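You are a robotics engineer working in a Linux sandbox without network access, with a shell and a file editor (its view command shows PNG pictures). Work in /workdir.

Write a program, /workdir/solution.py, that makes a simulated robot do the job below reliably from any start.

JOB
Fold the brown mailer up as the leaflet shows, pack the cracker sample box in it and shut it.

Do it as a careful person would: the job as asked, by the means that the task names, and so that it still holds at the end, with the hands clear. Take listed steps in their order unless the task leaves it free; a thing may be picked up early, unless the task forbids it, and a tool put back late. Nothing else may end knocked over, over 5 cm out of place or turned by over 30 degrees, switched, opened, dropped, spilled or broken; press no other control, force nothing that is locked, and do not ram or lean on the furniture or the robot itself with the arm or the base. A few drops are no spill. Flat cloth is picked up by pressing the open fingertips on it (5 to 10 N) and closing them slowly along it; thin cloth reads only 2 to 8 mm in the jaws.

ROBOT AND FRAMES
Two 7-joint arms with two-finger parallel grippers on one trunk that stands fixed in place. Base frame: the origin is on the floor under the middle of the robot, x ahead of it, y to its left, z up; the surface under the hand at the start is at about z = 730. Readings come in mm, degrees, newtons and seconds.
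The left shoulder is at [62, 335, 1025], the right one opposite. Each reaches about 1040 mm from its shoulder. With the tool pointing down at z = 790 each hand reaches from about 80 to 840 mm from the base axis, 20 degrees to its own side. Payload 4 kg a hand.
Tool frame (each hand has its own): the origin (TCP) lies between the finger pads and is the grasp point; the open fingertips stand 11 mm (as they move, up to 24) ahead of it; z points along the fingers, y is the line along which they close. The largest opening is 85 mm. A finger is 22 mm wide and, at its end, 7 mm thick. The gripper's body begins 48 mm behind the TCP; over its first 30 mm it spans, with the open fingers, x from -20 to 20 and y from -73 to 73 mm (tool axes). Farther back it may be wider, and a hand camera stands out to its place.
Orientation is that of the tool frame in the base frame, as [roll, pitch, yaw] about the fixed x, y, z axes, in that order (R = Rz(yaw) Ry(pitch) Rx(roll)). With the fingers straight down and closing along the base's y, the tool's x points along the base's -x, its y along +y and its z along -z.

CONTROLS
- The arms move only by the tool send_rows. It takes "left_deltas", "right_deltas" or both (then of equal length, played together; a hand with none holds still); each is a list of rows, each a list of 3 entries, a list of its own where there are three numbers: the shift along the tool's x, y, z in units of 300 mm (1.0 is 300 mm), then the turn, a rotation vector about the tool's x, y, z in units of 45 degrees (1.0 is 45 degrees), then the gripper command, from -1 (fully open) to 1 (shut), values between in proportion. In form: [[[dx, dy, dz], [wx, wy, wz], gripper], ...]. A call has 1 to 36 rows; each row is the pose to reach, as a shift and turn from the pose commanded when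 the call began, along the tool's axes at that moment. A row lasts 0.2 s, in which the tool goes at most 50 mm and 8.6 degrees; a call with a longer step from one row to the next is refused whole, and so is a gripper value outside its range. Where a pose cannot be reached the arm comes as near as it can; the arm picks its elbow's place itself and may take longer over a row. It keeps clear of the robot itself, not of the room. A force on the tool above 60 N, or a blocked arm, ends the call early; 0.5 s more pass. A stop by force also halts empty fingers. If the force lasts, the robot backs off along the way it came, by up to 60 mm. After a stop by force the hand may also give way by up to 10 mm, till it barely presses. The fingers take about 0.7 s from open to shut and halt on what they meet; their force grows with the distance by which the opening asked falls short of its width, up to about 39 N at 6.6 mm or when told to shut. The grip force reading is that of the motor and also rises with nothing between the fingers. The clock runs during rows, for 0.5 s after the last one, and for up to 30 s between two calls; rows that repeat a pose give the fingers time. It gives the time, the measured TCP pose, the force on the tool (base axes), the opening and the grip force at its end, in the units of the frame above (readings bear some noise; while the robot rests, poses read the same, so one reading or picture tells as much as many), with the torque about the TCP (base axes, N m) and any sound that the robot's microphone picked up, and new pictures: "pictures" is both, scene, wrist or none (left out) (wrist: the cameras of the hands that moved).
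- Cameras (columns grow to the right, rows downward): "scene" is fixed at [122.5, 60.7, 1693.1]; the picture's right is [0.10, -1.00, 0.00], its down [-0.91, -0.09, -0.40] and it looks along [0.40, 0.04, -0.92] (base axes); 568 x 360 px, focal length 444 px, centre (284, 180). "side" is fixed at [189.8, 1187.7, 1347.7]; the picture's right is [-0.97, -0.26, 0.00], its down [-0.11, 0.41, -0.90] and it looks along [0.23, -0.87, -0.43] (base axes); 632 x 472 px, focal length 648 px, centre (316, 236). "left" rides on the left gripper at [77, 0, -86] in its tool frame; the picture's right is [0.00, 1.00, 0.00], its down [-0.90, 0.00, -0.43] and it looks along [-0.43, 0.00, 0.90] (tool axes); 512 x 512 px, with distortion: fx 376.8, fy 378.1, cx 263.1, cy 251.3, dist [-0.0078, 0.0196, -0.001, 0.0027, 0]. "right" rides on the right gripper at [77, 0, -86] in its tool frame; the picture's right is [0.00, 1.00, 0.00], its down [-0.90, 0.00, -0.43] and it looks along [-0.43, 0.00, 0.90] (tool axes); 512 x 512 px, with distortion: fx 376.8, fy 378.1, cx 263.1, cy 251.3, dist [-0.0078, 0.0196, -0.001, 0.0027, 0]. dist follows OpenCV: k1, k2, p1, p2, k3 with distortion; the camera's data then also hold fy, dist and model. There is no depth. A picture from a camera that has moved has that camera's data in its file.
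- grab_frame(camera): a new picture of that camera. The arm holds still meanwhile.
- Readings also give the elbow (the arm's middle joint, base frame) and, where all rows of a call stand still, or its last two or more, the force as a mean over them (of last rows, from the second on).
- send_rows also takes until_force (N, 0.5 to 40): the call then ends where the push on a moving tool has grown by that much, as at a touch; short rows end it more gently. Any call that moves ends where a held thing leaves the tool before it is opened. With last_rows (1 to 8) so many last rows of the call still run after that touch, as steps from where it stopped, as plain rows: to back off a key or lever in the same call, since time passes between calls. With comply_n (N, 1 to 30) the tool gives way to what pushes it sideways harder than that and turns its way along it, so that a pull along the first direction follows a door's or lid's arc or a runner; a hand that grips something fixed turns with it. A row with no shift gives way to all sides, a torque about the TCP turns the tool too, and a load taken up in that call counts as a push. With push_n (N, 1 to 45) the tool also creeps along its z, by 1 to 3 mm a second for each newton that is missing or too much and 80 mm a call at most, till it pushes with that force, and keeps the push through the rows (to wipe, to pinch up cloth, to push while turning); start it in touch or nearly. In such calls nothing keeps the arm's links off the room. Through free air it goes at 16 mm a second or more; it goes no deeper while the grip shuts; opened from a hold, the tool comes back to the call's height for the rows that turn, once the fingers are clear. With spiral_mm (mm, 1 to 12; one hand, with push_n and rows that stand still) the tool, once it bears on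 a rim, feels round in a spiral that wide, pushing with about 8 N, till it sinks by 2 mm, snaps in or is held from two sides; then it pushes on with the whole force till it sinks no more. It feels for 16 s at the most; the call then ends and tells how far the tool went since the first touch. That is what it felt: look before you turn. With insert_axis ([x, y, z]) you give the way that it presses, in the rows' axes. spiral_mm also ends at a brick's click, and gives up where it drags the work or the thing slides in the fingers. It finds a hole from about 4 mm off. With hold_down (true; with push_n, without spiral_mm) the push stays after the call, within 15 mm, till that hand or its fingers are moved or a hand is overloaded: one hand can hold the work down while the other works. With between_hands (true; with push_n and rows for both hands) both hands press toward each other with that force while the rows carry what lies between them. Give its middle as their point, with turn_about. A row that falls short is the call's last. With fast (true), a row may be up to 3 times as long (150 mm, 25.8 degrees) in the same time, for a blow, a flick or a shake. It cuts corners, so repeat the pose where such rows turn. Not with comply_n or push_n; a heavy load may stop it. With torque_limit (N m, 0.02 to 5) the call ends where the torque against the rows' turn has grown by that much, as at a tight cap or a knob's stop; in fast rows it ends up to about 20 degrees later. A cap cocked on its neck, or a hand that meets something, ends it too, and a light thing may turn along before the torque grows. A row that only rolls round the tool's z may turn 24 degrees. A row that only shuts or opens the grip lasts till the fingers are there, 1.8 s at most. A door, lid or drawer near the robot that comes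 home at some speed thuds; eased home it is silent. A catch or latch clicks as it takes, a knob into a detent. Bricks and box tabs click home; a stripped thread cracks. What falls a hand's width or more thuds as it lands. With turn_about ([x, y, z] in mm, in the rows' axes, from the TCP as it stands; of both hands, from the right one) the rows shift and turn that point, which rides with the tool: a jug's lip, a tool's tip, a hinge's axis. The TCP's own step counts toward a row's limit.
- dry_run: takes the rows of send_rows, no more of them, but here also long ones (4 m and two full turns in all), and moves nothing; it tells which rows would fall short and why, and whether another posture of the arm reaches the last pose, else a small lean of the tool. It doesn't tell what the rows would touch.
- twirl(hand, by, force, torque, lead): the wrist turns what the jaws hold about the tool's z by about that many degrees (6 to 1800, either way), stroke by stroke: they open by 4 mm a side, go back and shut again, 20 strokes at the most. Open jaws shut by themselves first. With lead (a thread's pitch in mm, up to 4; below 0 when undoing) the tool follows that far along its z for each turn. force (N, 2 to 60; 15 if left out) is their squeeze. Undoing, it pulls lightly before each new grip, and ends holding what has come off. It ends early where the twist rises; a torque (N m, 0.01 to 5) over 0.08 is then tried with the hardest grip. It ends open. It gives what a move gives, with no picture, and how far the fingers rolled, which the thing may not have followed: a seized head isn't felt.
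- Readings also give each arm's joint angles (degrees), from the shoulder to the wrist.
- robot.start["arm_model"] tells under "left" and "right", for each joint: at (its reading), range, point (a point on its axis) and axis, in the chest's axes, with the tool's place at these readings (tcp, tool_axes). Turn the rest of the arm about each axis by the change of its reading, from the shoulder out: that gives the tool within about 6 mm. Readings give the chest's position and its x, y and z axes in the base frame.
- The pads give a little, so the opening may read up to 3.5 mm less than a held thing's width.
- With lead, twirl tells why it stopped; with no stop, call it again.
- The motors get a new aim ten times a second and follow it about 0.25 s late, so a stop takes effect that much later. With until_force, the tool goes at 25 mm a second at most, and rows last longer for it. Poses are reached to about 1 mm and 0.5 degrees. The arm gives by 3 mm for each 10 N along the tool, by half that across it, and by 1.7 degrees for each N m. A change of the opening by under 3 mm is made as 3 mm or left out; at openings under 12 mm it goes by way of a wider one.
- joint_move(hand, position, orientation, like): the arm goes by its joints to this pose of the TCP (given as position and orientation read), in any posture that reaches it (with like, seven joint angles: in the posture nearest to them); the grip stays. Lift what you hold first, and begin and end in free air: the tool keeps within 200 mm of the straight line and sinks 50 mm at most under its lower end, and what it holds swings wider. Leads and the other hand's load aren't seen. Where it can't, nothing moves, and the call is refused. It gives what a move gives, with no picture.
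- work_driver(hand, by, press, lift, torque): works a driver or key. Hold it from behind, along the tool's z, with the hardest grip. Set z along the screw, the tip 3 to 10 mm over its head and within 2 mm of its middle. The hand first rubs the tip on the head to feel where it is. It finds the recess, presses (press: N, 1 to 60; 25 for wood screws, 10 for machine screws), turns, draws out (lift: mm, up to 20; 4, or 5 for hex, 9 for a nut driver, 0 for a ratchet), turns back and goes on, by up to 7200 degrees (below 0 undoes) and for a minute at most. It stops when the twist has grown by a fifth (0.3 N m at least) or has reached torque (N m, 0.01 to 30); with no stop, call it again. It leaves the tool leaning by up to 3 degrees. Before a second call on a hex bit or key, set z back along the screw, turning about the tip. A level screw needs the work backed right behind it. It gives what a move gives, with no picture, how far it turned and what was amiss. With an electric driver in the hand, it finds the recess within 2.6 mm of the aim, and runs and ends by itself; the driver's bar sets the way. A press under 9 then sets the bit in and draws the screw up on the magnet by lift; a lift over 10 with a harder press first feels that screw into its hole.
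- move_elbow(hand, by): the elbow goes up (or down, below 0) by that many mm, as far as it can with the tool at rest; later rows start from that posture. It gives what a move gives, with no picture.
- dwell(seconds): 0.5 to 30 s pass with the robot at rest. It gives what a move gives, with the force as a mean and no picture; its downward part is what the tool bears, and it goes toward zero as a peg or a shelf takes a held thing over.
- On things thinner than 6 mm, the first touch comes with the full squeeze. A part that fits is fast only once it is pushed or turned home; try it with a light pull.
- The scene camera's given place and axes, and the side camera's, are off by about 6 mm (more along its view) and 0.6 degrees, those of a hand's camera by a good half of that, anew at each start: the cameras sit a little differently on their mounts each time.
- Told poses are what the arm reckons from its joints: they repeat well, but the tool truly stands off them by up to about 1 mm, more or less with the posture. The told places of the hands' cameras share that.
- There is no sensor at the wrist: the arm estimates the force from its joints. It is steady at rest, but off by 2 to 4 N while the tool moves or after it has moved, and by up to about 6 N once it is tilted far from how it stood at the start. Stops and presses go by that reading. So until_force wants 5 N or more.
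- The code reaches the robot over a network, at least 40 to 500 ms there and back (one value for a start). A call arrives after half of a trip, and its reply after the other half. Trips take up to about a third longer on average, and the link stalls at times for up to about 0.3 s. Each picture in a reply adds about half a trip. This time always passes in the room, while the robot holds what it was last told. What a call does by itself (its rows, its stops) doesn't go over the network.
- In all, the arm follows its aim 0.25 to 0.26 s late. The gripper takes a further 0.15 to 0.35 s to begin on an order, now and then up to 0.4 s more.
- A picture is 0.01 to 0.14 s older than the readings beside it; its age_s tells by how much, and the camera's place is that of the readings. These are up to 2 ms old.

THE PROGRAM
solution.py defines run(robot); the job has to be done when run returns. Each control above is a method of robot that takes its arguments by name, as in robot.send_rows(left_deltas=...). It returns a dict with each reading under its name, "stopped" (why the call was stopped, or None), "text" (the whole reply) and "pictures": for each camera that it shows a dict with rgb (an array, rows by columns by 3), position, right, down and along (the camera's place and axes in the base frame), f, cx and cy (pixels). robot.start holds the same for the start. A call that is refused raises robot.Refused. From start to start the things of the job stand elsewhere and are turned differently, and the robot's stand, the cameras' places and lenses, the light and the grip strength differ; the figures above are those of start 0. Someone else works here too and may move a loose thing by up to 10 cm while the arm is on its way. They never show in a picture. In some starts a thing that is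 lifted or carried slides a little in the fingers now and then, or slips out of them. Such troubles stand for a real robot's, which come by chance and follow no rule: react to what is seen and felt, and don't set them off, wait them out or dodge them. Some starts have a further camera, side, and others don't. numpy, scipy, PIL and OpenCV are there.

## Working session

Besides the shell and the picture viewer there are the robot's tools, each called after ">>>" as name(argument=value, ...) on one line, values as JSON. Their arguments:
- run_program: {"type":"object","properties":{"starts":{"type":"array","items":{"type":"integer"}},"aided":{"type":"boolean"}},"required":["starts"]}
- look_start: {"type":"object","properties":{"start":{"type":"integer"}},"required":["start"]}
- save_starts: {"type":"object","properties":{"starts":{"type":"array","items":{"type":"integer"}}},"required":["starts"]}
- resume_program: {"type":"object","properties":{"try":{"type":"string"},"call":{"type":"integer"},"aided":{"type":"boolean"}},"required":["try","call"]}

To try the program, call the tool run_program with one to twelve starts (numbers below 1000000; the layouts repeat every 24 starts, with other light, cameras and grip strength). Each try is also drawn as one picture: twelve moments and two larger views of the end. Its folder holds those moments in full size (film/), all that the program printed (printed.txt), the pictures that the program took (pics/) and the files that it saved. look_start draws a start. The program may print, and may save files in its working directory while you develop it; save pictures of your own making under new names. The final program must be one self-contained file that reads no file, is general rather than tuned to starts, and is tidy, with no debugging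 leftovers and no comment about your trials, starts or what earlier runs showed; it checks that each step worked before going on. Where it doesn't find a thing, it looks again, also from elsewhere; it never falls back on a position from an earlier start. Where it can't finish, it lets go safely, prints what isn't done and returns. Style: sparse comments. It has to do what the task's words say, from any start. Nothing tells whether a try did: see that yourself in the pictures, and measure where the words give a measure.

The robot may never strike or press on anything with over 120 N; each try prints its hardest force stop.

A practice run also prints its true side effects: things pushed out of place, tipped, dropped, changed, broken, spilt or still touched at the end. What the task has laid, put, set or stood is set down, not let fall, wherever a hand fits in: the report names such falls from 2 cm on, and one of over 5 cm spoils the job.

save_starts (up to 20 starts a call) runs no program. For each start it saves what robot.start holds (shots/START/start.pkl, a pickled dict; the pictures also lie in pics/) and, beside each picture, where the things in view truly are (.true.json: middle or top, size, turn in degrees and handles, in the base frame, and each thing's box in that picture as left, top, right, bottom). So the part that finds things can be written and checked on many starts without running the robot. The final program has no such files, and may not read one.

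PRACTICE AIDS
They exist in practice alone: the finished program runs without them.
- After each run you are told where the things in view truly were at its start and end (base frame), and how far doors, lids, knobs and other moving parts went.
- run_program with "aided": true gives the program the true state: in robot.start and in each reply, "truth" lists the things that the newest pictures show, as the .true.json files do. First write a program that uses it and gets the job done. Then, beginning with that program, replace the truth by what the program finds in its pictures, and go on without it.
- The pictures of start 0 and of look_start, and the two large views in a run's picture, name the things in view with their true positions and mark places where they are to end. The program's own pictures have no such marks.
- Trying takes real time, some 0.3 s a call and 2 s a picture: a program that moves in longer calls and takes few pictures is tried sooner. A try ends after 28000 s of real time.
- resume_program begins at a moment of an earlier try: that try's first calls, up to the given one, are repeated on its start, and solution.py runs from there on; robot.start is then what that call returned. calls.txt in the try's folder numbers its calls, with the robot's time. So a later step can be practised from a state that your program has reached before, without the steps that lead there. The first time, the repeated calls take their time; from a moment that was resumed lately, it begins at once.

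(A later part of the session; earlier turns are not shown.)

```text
truly, at the start (base frame, mm): brown mailer middle [601.0, -102.0, 731.0], turned -83.0 degrees; cracker sample box middle [317.0, -142.0, 744.0], turned -154.0 degrees; brown mailer inside top [605.0, -101.0, 733.0], turned -83.0 degrees; mailer leaflet middle [692.0, -435.0, 863.0], turned -154.0 degrees; brown mailer left wall top middle [583.0, 52.0, 731.0], turned to 0.0 degrees (shut 90.0, open 0.0); brown mailer left inner wall middle [580.0, 81.0, 731.0], turned to 0.0 degrees (shut 90.0, open 0.0); brown mailer left outer wall middle [587.0, 22.0, 731.0], turned to 0.0 degrees (shut 90.0, open 0.0); brown mailer right inner wall middle [622.0, -285.0, 731.0], turned to 0.0 degrees (shut 90.0, open 0.0); brown mailer left front ear middle [501.0, 10.0, 731.0], turned to -0.0 degrees (shut 90.0, open 0.0); brown mailer right front ear middle [528.0, -233.0, 731.0], turned to -0.0 degrees (shut 90.0, open 0.0); brown mailer right wall top middle [618.0, -256.0, 731.0], turned to 0.0 degrees (shut 90.0, open 0.0); brown mailer left back ear middle [673.0, 29.0, 731.0], turned to 0.0 degrees (shut 90.0, open 0.0); brown mailer right outer wall middle [615.0, -226.0, 731.0], turned to 0.0 degrees (shut 90.0, open 0.0); brown mailer front wall middle [514.0, -112.0, 731.0], turned to 0.0 degrees (shut 90.0, open 0.0); brown mailer back wall middle [688.0, -92.0, 731.0], turned to -0.0 degrees (shut 90.0, open 0.0); brown mailer right back ear middle [701.0, -213.0, 731.0], turned to 0.0 degrees (shut 90.0, open 0.0)
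truly, at the end (base frame, mm): brown mailer middle [492.0, -62.0, 731.0], turned 50.0 degrees; cracker sample box middle [480.0, -74.0, 747.0], turned 51.0 degrees; brown mailer inside top [489.0, -59.0, 733.0], turned 50.0 degrees; brown mailer left wall top middle [430.0, -134.0, 785.0], turned to 80.5 degrees (shut 90.0, open 0.0); brown mailer left front ear middle [457.0, -157.0, 757.0], turned to 89.5 degrees (shut 90.0, open 0.0); brown mailer left lid wing middle [438.0, -127.0, 763.0], turned to 95.7 degrees (shut 90.0, open 0.0); brown mailer left outer wall middle [428.0, -137.0, 758.0], turned to 89.6 degrees (shut 90.0, open 0.0); brown mailer left inner wall middle [433.0, -131.0, 760.0], turned to 98.6 degrees (shut 90.0, open 0.0); brown mailer right wall top middle [553.0, 11.0, 785.0], turned to 78.5 degrees (shut 90.0, open 0.0); brown mailer lid middle [492.0, -61.0, 782.0], turned to 90.8 degrees (shut 90.0, open 0.0); brown mailer left back ear middle [405.0, -113.0, 756.0], turned to 89.6 degrees (shut 90.0, open 0.0); brown mailer right back ear middle [527.0, 33.0, 756.0], turned to 89.6 degrees (shut 90.0, open 0.0); brown mailer front wall middle [539.0, -101.0, 758.0], turned to 89.0 degrees (shut 90.0, open 0.0); brown mailer tuck flap middle [537.0, -100.0, 757.0], turned to 88.7 degrees (shut 90.0, open 0.0); brown mailer right lid wing middle [547.0, 3.0, 763.0], turned to 95.6 degrees (shut 90.0, open 0.0); brown mailer right inner wall middle [551.0, 8.0, 760.0], turned to 100.6 degrees (shut 90.0, open 0.0)
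truly, parts that move: brown mailer left wall top turns from 90 (shut) to 0 (open) degrees: 0 at the start, 0 to 82.2 on the way, 80.5 at the end; brown mailer left inner wall turns from 90 (shut) to 0 (open) degrees: 0 at the start, 0 to 139.9 on the way, 98.6 at the end; brown mailer left outer wall turns from 90 (shut) to 0 (open) degrees: 0 at the start, 0 to 90.6 on the way, 89.6 at the end; brown mailer right inner wall turns from 90 (shut) to 0 (open) degrees: 0 at the start, 0 to 139.4 on the way, 100.6 at the end; brown mailer left front ear turns from 90 (shut) to 0 (open) degrees: -0 at the start, -48.6 to 149.4 on the way, 89.5 at the end; brown mailer right front ear turns from 90 (shut) to 0 (open) degrees: -0 at the start, -48.6 to 150.2 on the way, 89.5 at the end; brown mailer right wall top turns from 90 (shut) to 0 (open) degrees: 0 at the start, 0 to 80.2 on the way, 78.5 at the end; brown mailer left back ear turns from 90 (shut) to 0 (open) degrees: 0 at the start, -54.3 to 145 on the way, 89.6 at the end
The cracker box is packed and the mailer is shut.

start 1614: the program ran to its end; ended at 918 s after 465 calls; force stops 0; side effects: none; picture: runs/067_start1614/film.png
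truly, at the start (base frame, mm): brown mailer middle [328.0, 171.0, 731.0], turned -97.0 degrees; cracker sample box middle [387.0, -169.0, 744.0], turned 165.0 degrees; brown mailer inside top [332.0, 170.0, 733.0], turned -97.0 degrees; brown mailer left lid wing middle [515.0, 256.0, 731.0], turned to 0.0 degrees (shut 90.0, open 0.0); brown mailer left back ear middle [428.0, 282.0, 731.0], turned to 0.0 degrees (shut 90.0, open 0.0); brown mailer left inner wall middle [349.0, 354.0, 731.0], turned to 0.0 degrees (shut 90.0, open 0.0); brown mailer left wall top middle [345.0, 324.0, 731.0], turned to 0.0 degrees (shut 90.0, open 0.0); brown mailer left outer wall middle [342.0, 295.0, 731.0], turned to 0.0 degrees (shut 90.0, open 0.0); brown mailer right lid wing middle [491.0, 45.0, 731.0], turned to 0.0 degrees (shut 90.0, open 0.0); brown mailer lid middle [501.0, 151.0, 731.0], turned to -0.0 degrees (shut 90.0, open 0.0); brown mailer right back ear middle [400.0, 39.0, 731.0], turned to 0.0 degrees (shut 90.0, open 0.0); brown mailer back wall middle [415.0, 160.0, 731.0], turned to -0.0 degrees (shut 90.0, open 0.0); brown mailer tuck flap middle [583.0, 141.0, 731.0], turned to -0.0 degrees (shut 90.0, open 0.0); brown mailer right inner wall middle [307.0, -12.0, 731.0], turned to 0.0 degrees (shut 90.0, open 0.0); brown mailer right wall top middle [310.0, 17.0, 731.0], turned to 0.0 degrees (shut 90.0, open 0.0); brown mailer right outer wall middle [313.0, 46.0, 731.0], turned to 0.0 degrees (shut 90.0, open 0.0)
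truly, at the end (base frame, mm): brown mailer middle [520.0, 156.0, 731.0], turned 139.0 degrees; cracker sample box middle [513.0, 163.0, 747.0], turned -41.0 degrees; brown mailer inside top [517.0, 153.0, 733.0], turned 139.0 degrees; brown mailer right wall top middle [448.0, 218.0, 785.0], turned to 77.7 degrees (shut 90.0, open 0.0); brown mailer right front ear middle [471.0, 245.0, 757.0], turned to 89.5 degrees (shut 90.0, open 0.0); brown mailer right lid wing middle [456.0, 213.0, 763.0], turned to 94.7 degrees (shut 90.0, open 0.0); brown mailer right inner wall middle [451.0, 216.0, 760.0], turned to 101.4 degrees (shut 90.0, open 0.0); brown mailer right outer wall middle [446.0, 221.0, 758.0], turned to 89.6 degrees (shut 90.0, open 0.0); brown mailer lid middle [520.0, 156.0, 782.0], turned to 90.8 degrees (shut 90.0, open 0.0); brown mailer right back ear middle [426.0, 193.0, 756.0], turned to 89.6 degrees (shut 90.0, open 0.0); brown mailer front wall middle [561.0, 202.0, 758.0], turned to 89.1 degrees (shut 90.0, open 0.0); brown mailer left wall top middle [592.0, 93.0, 785.0], turned to 79.3 degrees (shut 90.0, open 0.0); brown mailer tuck flap middle [559.0, 200.0, 757.0], turned to 88.7 degrees (shut 90.0, open 0.0); brown mailer left back ear middle [569.0, 68.0, 756.0], turned to 89.6 degrees (shut 90.0, open 0.0); brown mailer back wall middle [480.0, 110.0, 758.0], turned to 91.4 degrees (shut 90.0, open 0.0); brown mailer left lid wing middle [585.0, 100.0, 763.0], turned to 92.7 degrees (shut 90.0, open 0.0)
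truly, parts that move: brown mailer left lid wing turns from 90 (shut) to 0 (open) degrees: 0 at the start, -0.9 to 162.4 on the way, 92.7 at the end; brown mailer left back ear turns from 90 (shut) to 0 (open) degrees: 0 at the start, -64.4 to 145.3 on the way, 89.6 at the end; brown mailer left inner wall turns from 90 (shut) to 0 (open) degrees: 0 at the start, 0 to 139.9 on the way, 99.8 at the end; brown mailer left wall top turns from 90 (shut) to 0 (open) degrees: 0 at the start, 0 to 81.2 on the way, 79.3 at the end; brown mailer left outer wall turns from 90 (shut) to 0 (open) degrees: 0 at the start, 0 to 90.6 on the way, 89.6 at the end; brown mailer right lid wing turns from 90 (shut) to 0 (open) degrees: 0 at the start, -0.2 to 164.3 on the way, 94.7 at the end; brown mailer lid turns from 90 (shut) to 0 (open) degrees: -0 at the start, -67.5 to 90.8 on the way, 90.8 at the end; brown mailer right back ear turns from 90 (shut) to 0 (open) degrees: 0 at the start, -64.4 to 144 on the way, 89.6 at the end
The cracker box is packed and the mailer is shut.

start 1639: the program ran to its end; ended at 806 s after 448 calls; force stops 0; side effects: none; picture: runs/067_start1639/film.png
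truly, at the start (base frame, mm): brown mailer middle [592.0, 5.0, 731.0], turned -68.0 degrees; cracker sample box middle [527.0, -300.0, 744.0], turned 114.0 degrees; brown mailer inside top [595.0, 7.0, 733.0], turned -68.0 degrees; brown mailer left outer wall middle [544.0, 121.0, 731.0], turned to 0.0 degrees (shut 90.0, open 0.0); brown mailer left wall top middle [532.0, 148.0, 731.0], turned to 0.0 degrees (shut 90.0, open 0.0); brown mailer left inner wall middle [521.0, 176.0, 731.0], turned to 0.0 degrees (shut 90.0, open 0.0); brown mailer left front ear middle [465.0, 85.0, 731.0], turned to -0.0 degrees (shut 90.0, open 0.0); brown mailer left back ear middle [625.0, 151.0, 731.0], turned to 0.0 degrees (shut 90.0, open 0.0); brown mailer front wall middle [510.0, -28.0, 731.0], turned to 0.0 degrees (shut 90.0, open 0.0); brown mailer back wall middle [673.0, 39.0, 731.0], turned to -0.0 degrees (shut 90.0, open 0.0); brown mailer left lid wing middle [714.0, 171.0, 731.0], turned to 0.0 degrees (shut 90.0, open 0.0); brown mailer lid middle [753.0, 72.0, 731.0], turned to -0.0 degrees (shut 90.0, open 0.0); brown mailer right outer wall middle [639.0, -110.0, 731.0], turned to 0.0 degrees (shut 90.0, open 0.0); brown mailer right front ear middle [558.0, -141.0, 731.0], turned to -0.0 degrees (shut 90.0, open 0.0); brown mailer right back ear middle [718.0, -74.0, 731.0], turned to 0.0 degrees (shut 90.0, open 0.0); brown mailer right wall top middle [651.0, -138.0, 731.0], turned to 0.0 degrees (shut 90.0, open 0.0)
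truly, at the end (base frame, mm): brown mailer middle [491.0, -60.0, 731.0], turned 50.0 degrees; cracker sample box middle [501.0, -51.0, 747.0], turned -131.0 degrees; brown mailer inside top [488.0, -58.0, 733.0], turned 50.0 degrees; brown mailer left wall top middle [430.0, -133.0, 785.0], turned to 79.7 degrees (shut 90.0, open 0.0); brown mailer left front ear middle [457.0, -156.0, 757.0], turned to 89.5 degrees (shut 90.0, open 0.0); brown mailer left lid wing middle [437.0, -127.0, 763.0], turned to 92.2 degrees (shut 90.0, open 0.0); brown mailer left inner wall middle [433.0, -131.0, 760.0], turned to 99.4 degrees (shut 90.0, open 0.0); brown mailer left outer wall middle [428.0, -136.0, 758.0], turned to 89.6 degrees (shut 90.0, open 0.0); brown mailer right wall top middle [552.0, 13.0, 785.0], turned to 79.5 degrees (shut 90.0, open 0.0); brown mailer lid middle [491.0, -60.0, 782.0], turned to 90.8 degrees (shut 90.0, open 0.0); brown mailer left back ear middle [404.0, -112.0, 756.0], turned to 89.6 degrees (shut 90.0, open 0.0); brown mailer right back ear middle [526.0, 34.0, 756.0], turned to 89.6 degrees (shut 90.0, open 0.0); brown mailer front wall middle [539.0, -100.0, 758.0], turned to 89.0 degrees (shut 90.0, open 0.0); brown mailer tuck flap middle [537.0, -98.0, 757.0], turned to 88.7 degrees (shut 90.0, open 0.0); brown mailer right lid wing middle [546.0, 4.0, 763.0], turned to 96.3 degrees (shut 90.0, open 0.0); brown mailer right inner wall middle [550.0, 10.0, 760.0], turned to 99.6 degrees (shut 90.0, open 0.0)
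truly, parts that move: brown mailer left outer wall turns from 90 (shut) to 0 (open) degrees: 0 at the start, 0 to 90.6 on the way, 89.6 at the end; brown mailer left wall top turns from 90 (shut) to 0 (open) degrees: 0 at the start, 0 to 81.5 on the way, 79.7 at the end; brown mailer left inner wall turns from 90 (shut) to 0 (open) degrees: 0 at the start, 0 to 140.5 on the way, 99.4 at the end; brown mailer left front ear turns from 90 (shut) to 0 (open) degrees: -0 at the start, -52.7 to 152.1 on the way, 89.5 at the end; brown mailer left back ear turns from 90 (shut) to 0 (open) degrees: 0 at the start, -35.5 to 142.3 on the way, 89.6 at the end; brown mailer front wall turns from 90 (shut) to 0 (open) degrees: 0 at the start, 0 to 153 on the way, 89 at the end; brown mailer back wall turns from 90 (shut) to 0 (open) degrees: -0 at the start, -0 to 148.7 on the way, 91.4 at the end; brown mailer left lid wing turns from 90 (shut) to 0 (open) degrees: 0 at the start, 0 to 159.6 on the way, 92.2 at the end
The cracker box is packed and the mailer is shut.

start 1664: the program ran to its end; ended at 928 s after 460 calls; force stops 0; side effects: none; picture: runs/067_start1664/film.png
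truly, at the start (base frame, mm): brown mailer middle [540.0, -65.0, 731.0], turned -136.0 degrees; cracker sample box middle [457.0, -320.0, 744.0], turned -17.0 degrees; brown mailer inside top [543.0, -68.0, 733.0], turned -136.0 degrees; mailer leaflet middle [770.0, -451.0, 863.0], turned -151.0 degrees; brown mailer left front ear middle [567.0, 82.0, 731.0], turned to -0.0 degrees (shut 90.0, open 0.0); brown mailer front wall middle [479.0, -3.0, 731.0], turned to 0.0 degrees (shut 90.0, open 0.0); brown mailer left outer wall middle [630.0, 22.0, 731.0], turned to 0.0 degrees (shut 90.0, open 0.0); brown mailer left wall top middle [651.0, 43.0, 731.0], turned to 0.0 degrees (shut 90.0, open 0.0); brown mailer left inner wall middle [672.0, 64.0, 731.0], turned to 0.0 degrees (shut 90.0, open 0.0); brown mailer right lid wing middle [588.0, -266.0, 731.0], turned to 0.0 degrees (shut 90.0, open 0.0); brown mailer left back ear middle [688.0, -42.0, 731.0], turned to 0.0 degrees (shut 90.0, open 0.0); brown mailer back wall middle [602.0, -128.0, 731.0], turned to -0.0 degrees (shut 90.0, open 0.0); brown mailer right front ear middle [392.0, -89.0, 731.0], turned to -0.0 degrees (shut 90.0, open 0.0); brown mailer right back ear middle [514.0, -213.0, 731.0], turned to 0.0 degrees (shut 90.0, open 0.0); brown mailer right outer wall middle [451.0, -153.0, 731.0], turned to 0.0 degrees (shut 90.0, open 0.0); brown mailer tuck flap middle [720.0, -249.0, 731.0], turned to -0.0 degrees (shut 90.0, open 0.0)
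truly, at the end (base frame, mm): brown mailer middle [521.0, -151.0, 731.0], turned 40.0 degrees; cracker sample box middle [509.0, -162.0, 747.0], turned 40.0 degrees; brown mailer inside top [518.0, -148.0, 733.0], turned 40.0 degrees; brown mailer left wall top middle [448.0, -212.0, 785.0], turned to 79.4 degrees (shut 90.0, open 0.0); brown mailer left front ear middle [470.0, -238.0, 757.0], turned to 89.5 degrees (shut 90.0, open 0.0); brown mailer left lid wing middle [455.0, -207.0, 763.0], turned to 92.3 degrees (shut 90.0, open 0.0); brown mailer left inner wall middle [451.0, -209.0, 760.0], turned to 99.7 degrees (shut 90.0, open 0.0); brown mailer left outer wall middle [445.0, -214.0, 758.0], turned to 89.6 degrees (shut 90.0, open 0.0); brown mailer lid middle [521.0, -151.0, 782.0], turned to 90.8 degrees (shut 90.0, open 0.0); brown mailer left back ear middle [426.0, -185.0, 756.0], turned to 89.6 degrees (shut 90.0, open 0.0); brown mailer front wall middle [560.0, -199.0, 758.0], turned to 89.0 degrees (shut 90.0, open 0.0); brown mailer tuck flap middle [559.0, -196.0, 757.0], turned to 88.8 degrees (shut 90.0, open 0.0); brown mailer right wall top middle [594.0, -90.0, 785.0], turned to 79.4 degrees (shut 90.0, open 0.0); brown mailer right back ear middle [573.0, -64.0, 756.0], turned to 89.6 degrees (shut 90.0, open 0.0); brown mailer back wall middle [482.0, -104.0, 758.0], turned to 91.4 degrees (shut 90.0, open 0.0); brown mailer right lid wing middle [588.0, -96.0, 763.0], turned to 91.9 degrees (shut 90.0, open 0.0)
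truly, parts that move: brown mailer left front ear turns from 90 (shut) to 0 (open) degrees: -0 at the start, -54.1 to 151.2 on the way, 89.5 at the end; brown mailer front wall turns from 90 (shut) to 0 (open) degrees: 0 at the start, 0 to 153.4 on the way, 89 at the end; brown mailer left outer wall turns from 90 (shut) to 0 (open) degrees: 0 at the start, 0 to 90.6 on the way, 89.6 at the end; brown mailer left wall top turns from 90 (shut) to 0 (open) degrees: 0 at the start, 0 to 81 on the way, 79.4 at the end; brown mailer left inner wall turns from 90 (shut) to 0 (open) degrees: 0 at the start, 0 to 140.6 on the way, 99.7 at the end; brown mailer right lid wing turns from 90 (shut) to 0 (open) degrees: 0 at the start, 0 to 159.5 on the way, 91.9 at the end; brown mailer left back ear turns from 90 (shut) to 0 (open) degrees: 0 at the start, -45.1 to 143.8 on the way, 89.6 at the end; brown mailer back wall turns from 90 (shut) to 0 (open) degrees: -0 at the start, -0 to 151.2 on the way, 91.4 at the end
The cracker box is packed and the mailer is shut.

start 1689: the program ran to its end; ended at 1073 s after 557 calls; force stops 0; side effects: none; picture: runs/067_start1689/film.png
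truly, at the start (base frame, mm): brown mailer middle [625.0, -137.0, 731.0], turned -56.0 degrees; cracker sample box middle [498.0, -302.0, 744.0], turned 136.0 degrees; brown mailer inside top [628.0, -135.0, 733.0], turned -56.0 degrees; mailer leaflet middle [740.0, -427.0, 863.0], turned -153.0 degrees; brown mailer right front ear middle [621.0, -287.0, 731.0], turned to -0.0 degrees (shut 90.0, open 0.0); brown mailer left inner wall middle [523.0, 16.0, 731.0], turned to 0.0 degrees (shut 90.0, open 0.0); brown mailer left front ear middle [485.0, -84.0, 731.0], turned to -0.0 degrees (shut 90.0, open 0.0); brown mailer left wall top middle [539.0, -9.0, 731.0], turned to 0.0 degrees (shut 90.0, open 0.0); brown mailer front wall middle [552.0, -186.0, 731.0], turned to 0.0 degrees (shut 90.0, open 0.0); brown mailer left outer wall middle [555.0, -34.0, 731.0], turned to 0.0 degrees (shut 90.0, open 0.0); brown mailer right outer wall middle [694.0, -241.0, 731.0], turned to 0.0 degrees (shut 90.0, open 0.0); brown mailer right wall top middle [711.0, -266.0, 731.0], turned to 0.0 degrees (shut 90.0, open 0.0); brown mailer right inner wall middle [727.0, -291.0, 731.0], turned to 0.0 degrees (shut 90.0, open 0.0); brown mailer left back ear middle [629.0, 12.0, 731.0], turned to 0.0 degrees (shut 90.0, open 0.0); brown mailer right back ear middle [765.0, -191.0, 731.0], turned to 0.0 degrees (shut 90.0, open 0.0); brown mailer left lid wing middle [712.0, 49.0, 731.0], turned to 0.0 degrees (shut 90.0, open 0.0)
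truly, at the end (base frame, mm): brown mailer middle [490.0, -59.0, 731.0], turned 50.0 degrees; cracker sample box middle [480.0, -71.0, 747.0], turned 49.0 degrees; brown mailer inside top [487.0, -56.0, 733.0], turned 50.0 degrees; brown mailer left wall top middle [429.0, -132.0, 785.0], turned to 79.2 degrees (shut 90.0, open 0.0); brown mailer left front ear middle [456.0, -154.0, 757.0], turned to 89.5 degrees (shut 90.0, open 0.0); brown mailer left lid wing middle [436.0, -125.0, 763.0], turned to 93.6 degrees (shut 90.0, open 0.0); brown mailer left inner wall middle [431.0, -129.0, 760.0], turned to 99.9 degrees (shut 90.0, open 0.0); brown mailer left outer wall middle [427.0, -134.0, 758.0], turned to 89.6 degrees (shut 90.0, open 0.0); brown mailer right wall top middle [552.0, 14.0, 785.0], turned to 78.4 degrees (shut 90.0, open 0.0); brown mailer lid middle [490.0, -59.0, 782.0], turned to 90.8 degrees (shut 90.0, open 0.0); brown mailer left back ear middle [403.0, -110.0, 756.0], turned to 89.6 degrees (shut 90.0, open 0.0); brown mailer right back ear middle [526.0, 35.0, 756.0], turned to 89.6 degrees (shut 90.0, open 0.0); brown mailer front wall middle [538.0, -99.0, 758.0], turned to 89.1 degrees (shut 90.0, open 0.0); brown mailer tuck flap middle [535.0, -97.0, 757.0], turned to 88.7 degrees (shut 90.0, open 0.0); brown mailer right lid wing middle [546.0, 6.0, 763.0], turned to 93.0 degrees (shut 90.0, open 0.0); brown mailer right inner wall middle [549.0, 11.0, 760.0], turned to 100.7 degrees (shut 90.0, open 0.0)
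truly, parts that move: brown mailer right front ear turns from 90 (shut) to 0 (open) degrees: -0 at the start, -53.7 to 148.9 on the way, 89.5 at the end; brown mailer left inner wall turns from 90 (shut) to 0 (open) degrees: 0 at the start, 0 to 140.4 on the way, 99.9 at the end; brown mailer left front ear turns from 90 (shut) to 0 (open) degrees: -0 at the start, -53.7 to 154.1 on the way, 89.5 at the end; brown mailer left wall top turns from 90 (shut) to 0 (open) degrees: 0 at the start, 0 to 81 on the way, 79.2 at the end; brown mailer front wall turns from 90 (shut) to 0 (open) degrees: 0 at the start, 0 to 153.3 on the way, 89.1 at the end; brown mailer left outer wall turns from 90 (shut) to 0 (open) degrees: 0 at the start, 0 to 90.6 on the way, 89.6 at the end; brown mailer right outer wall turns from 90 (shut) to 0 (open) degrees: 0 at the start, 0 to 90.5 on the way, 89.6 at the end; brown mailer right wall top turns from 90 (shut) to 0 (open) degrees: 0 at the start, 0 to 80.2 on the way, 78.4 at the end
The cracker box is packed and the mailer is shut.
```

```bash
cd /workdir && cmp solution.py dev/final_067.py && echo same && ls runs | tail -15 && ls runs/067_start1689 && wc -l solution.py
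```

```text
same
065_start1409
066_start1264
066_start1301
066_start1340
066_start1409
067_start1464
067_start1489
067_start1514
067_start1539
067_start1564
067_start1589
067_start1614
067_start1639
067_start1664
067_start1689
calls.txt
film
film.png
pics
printed.txt
solution.py
1446 solution.py
```

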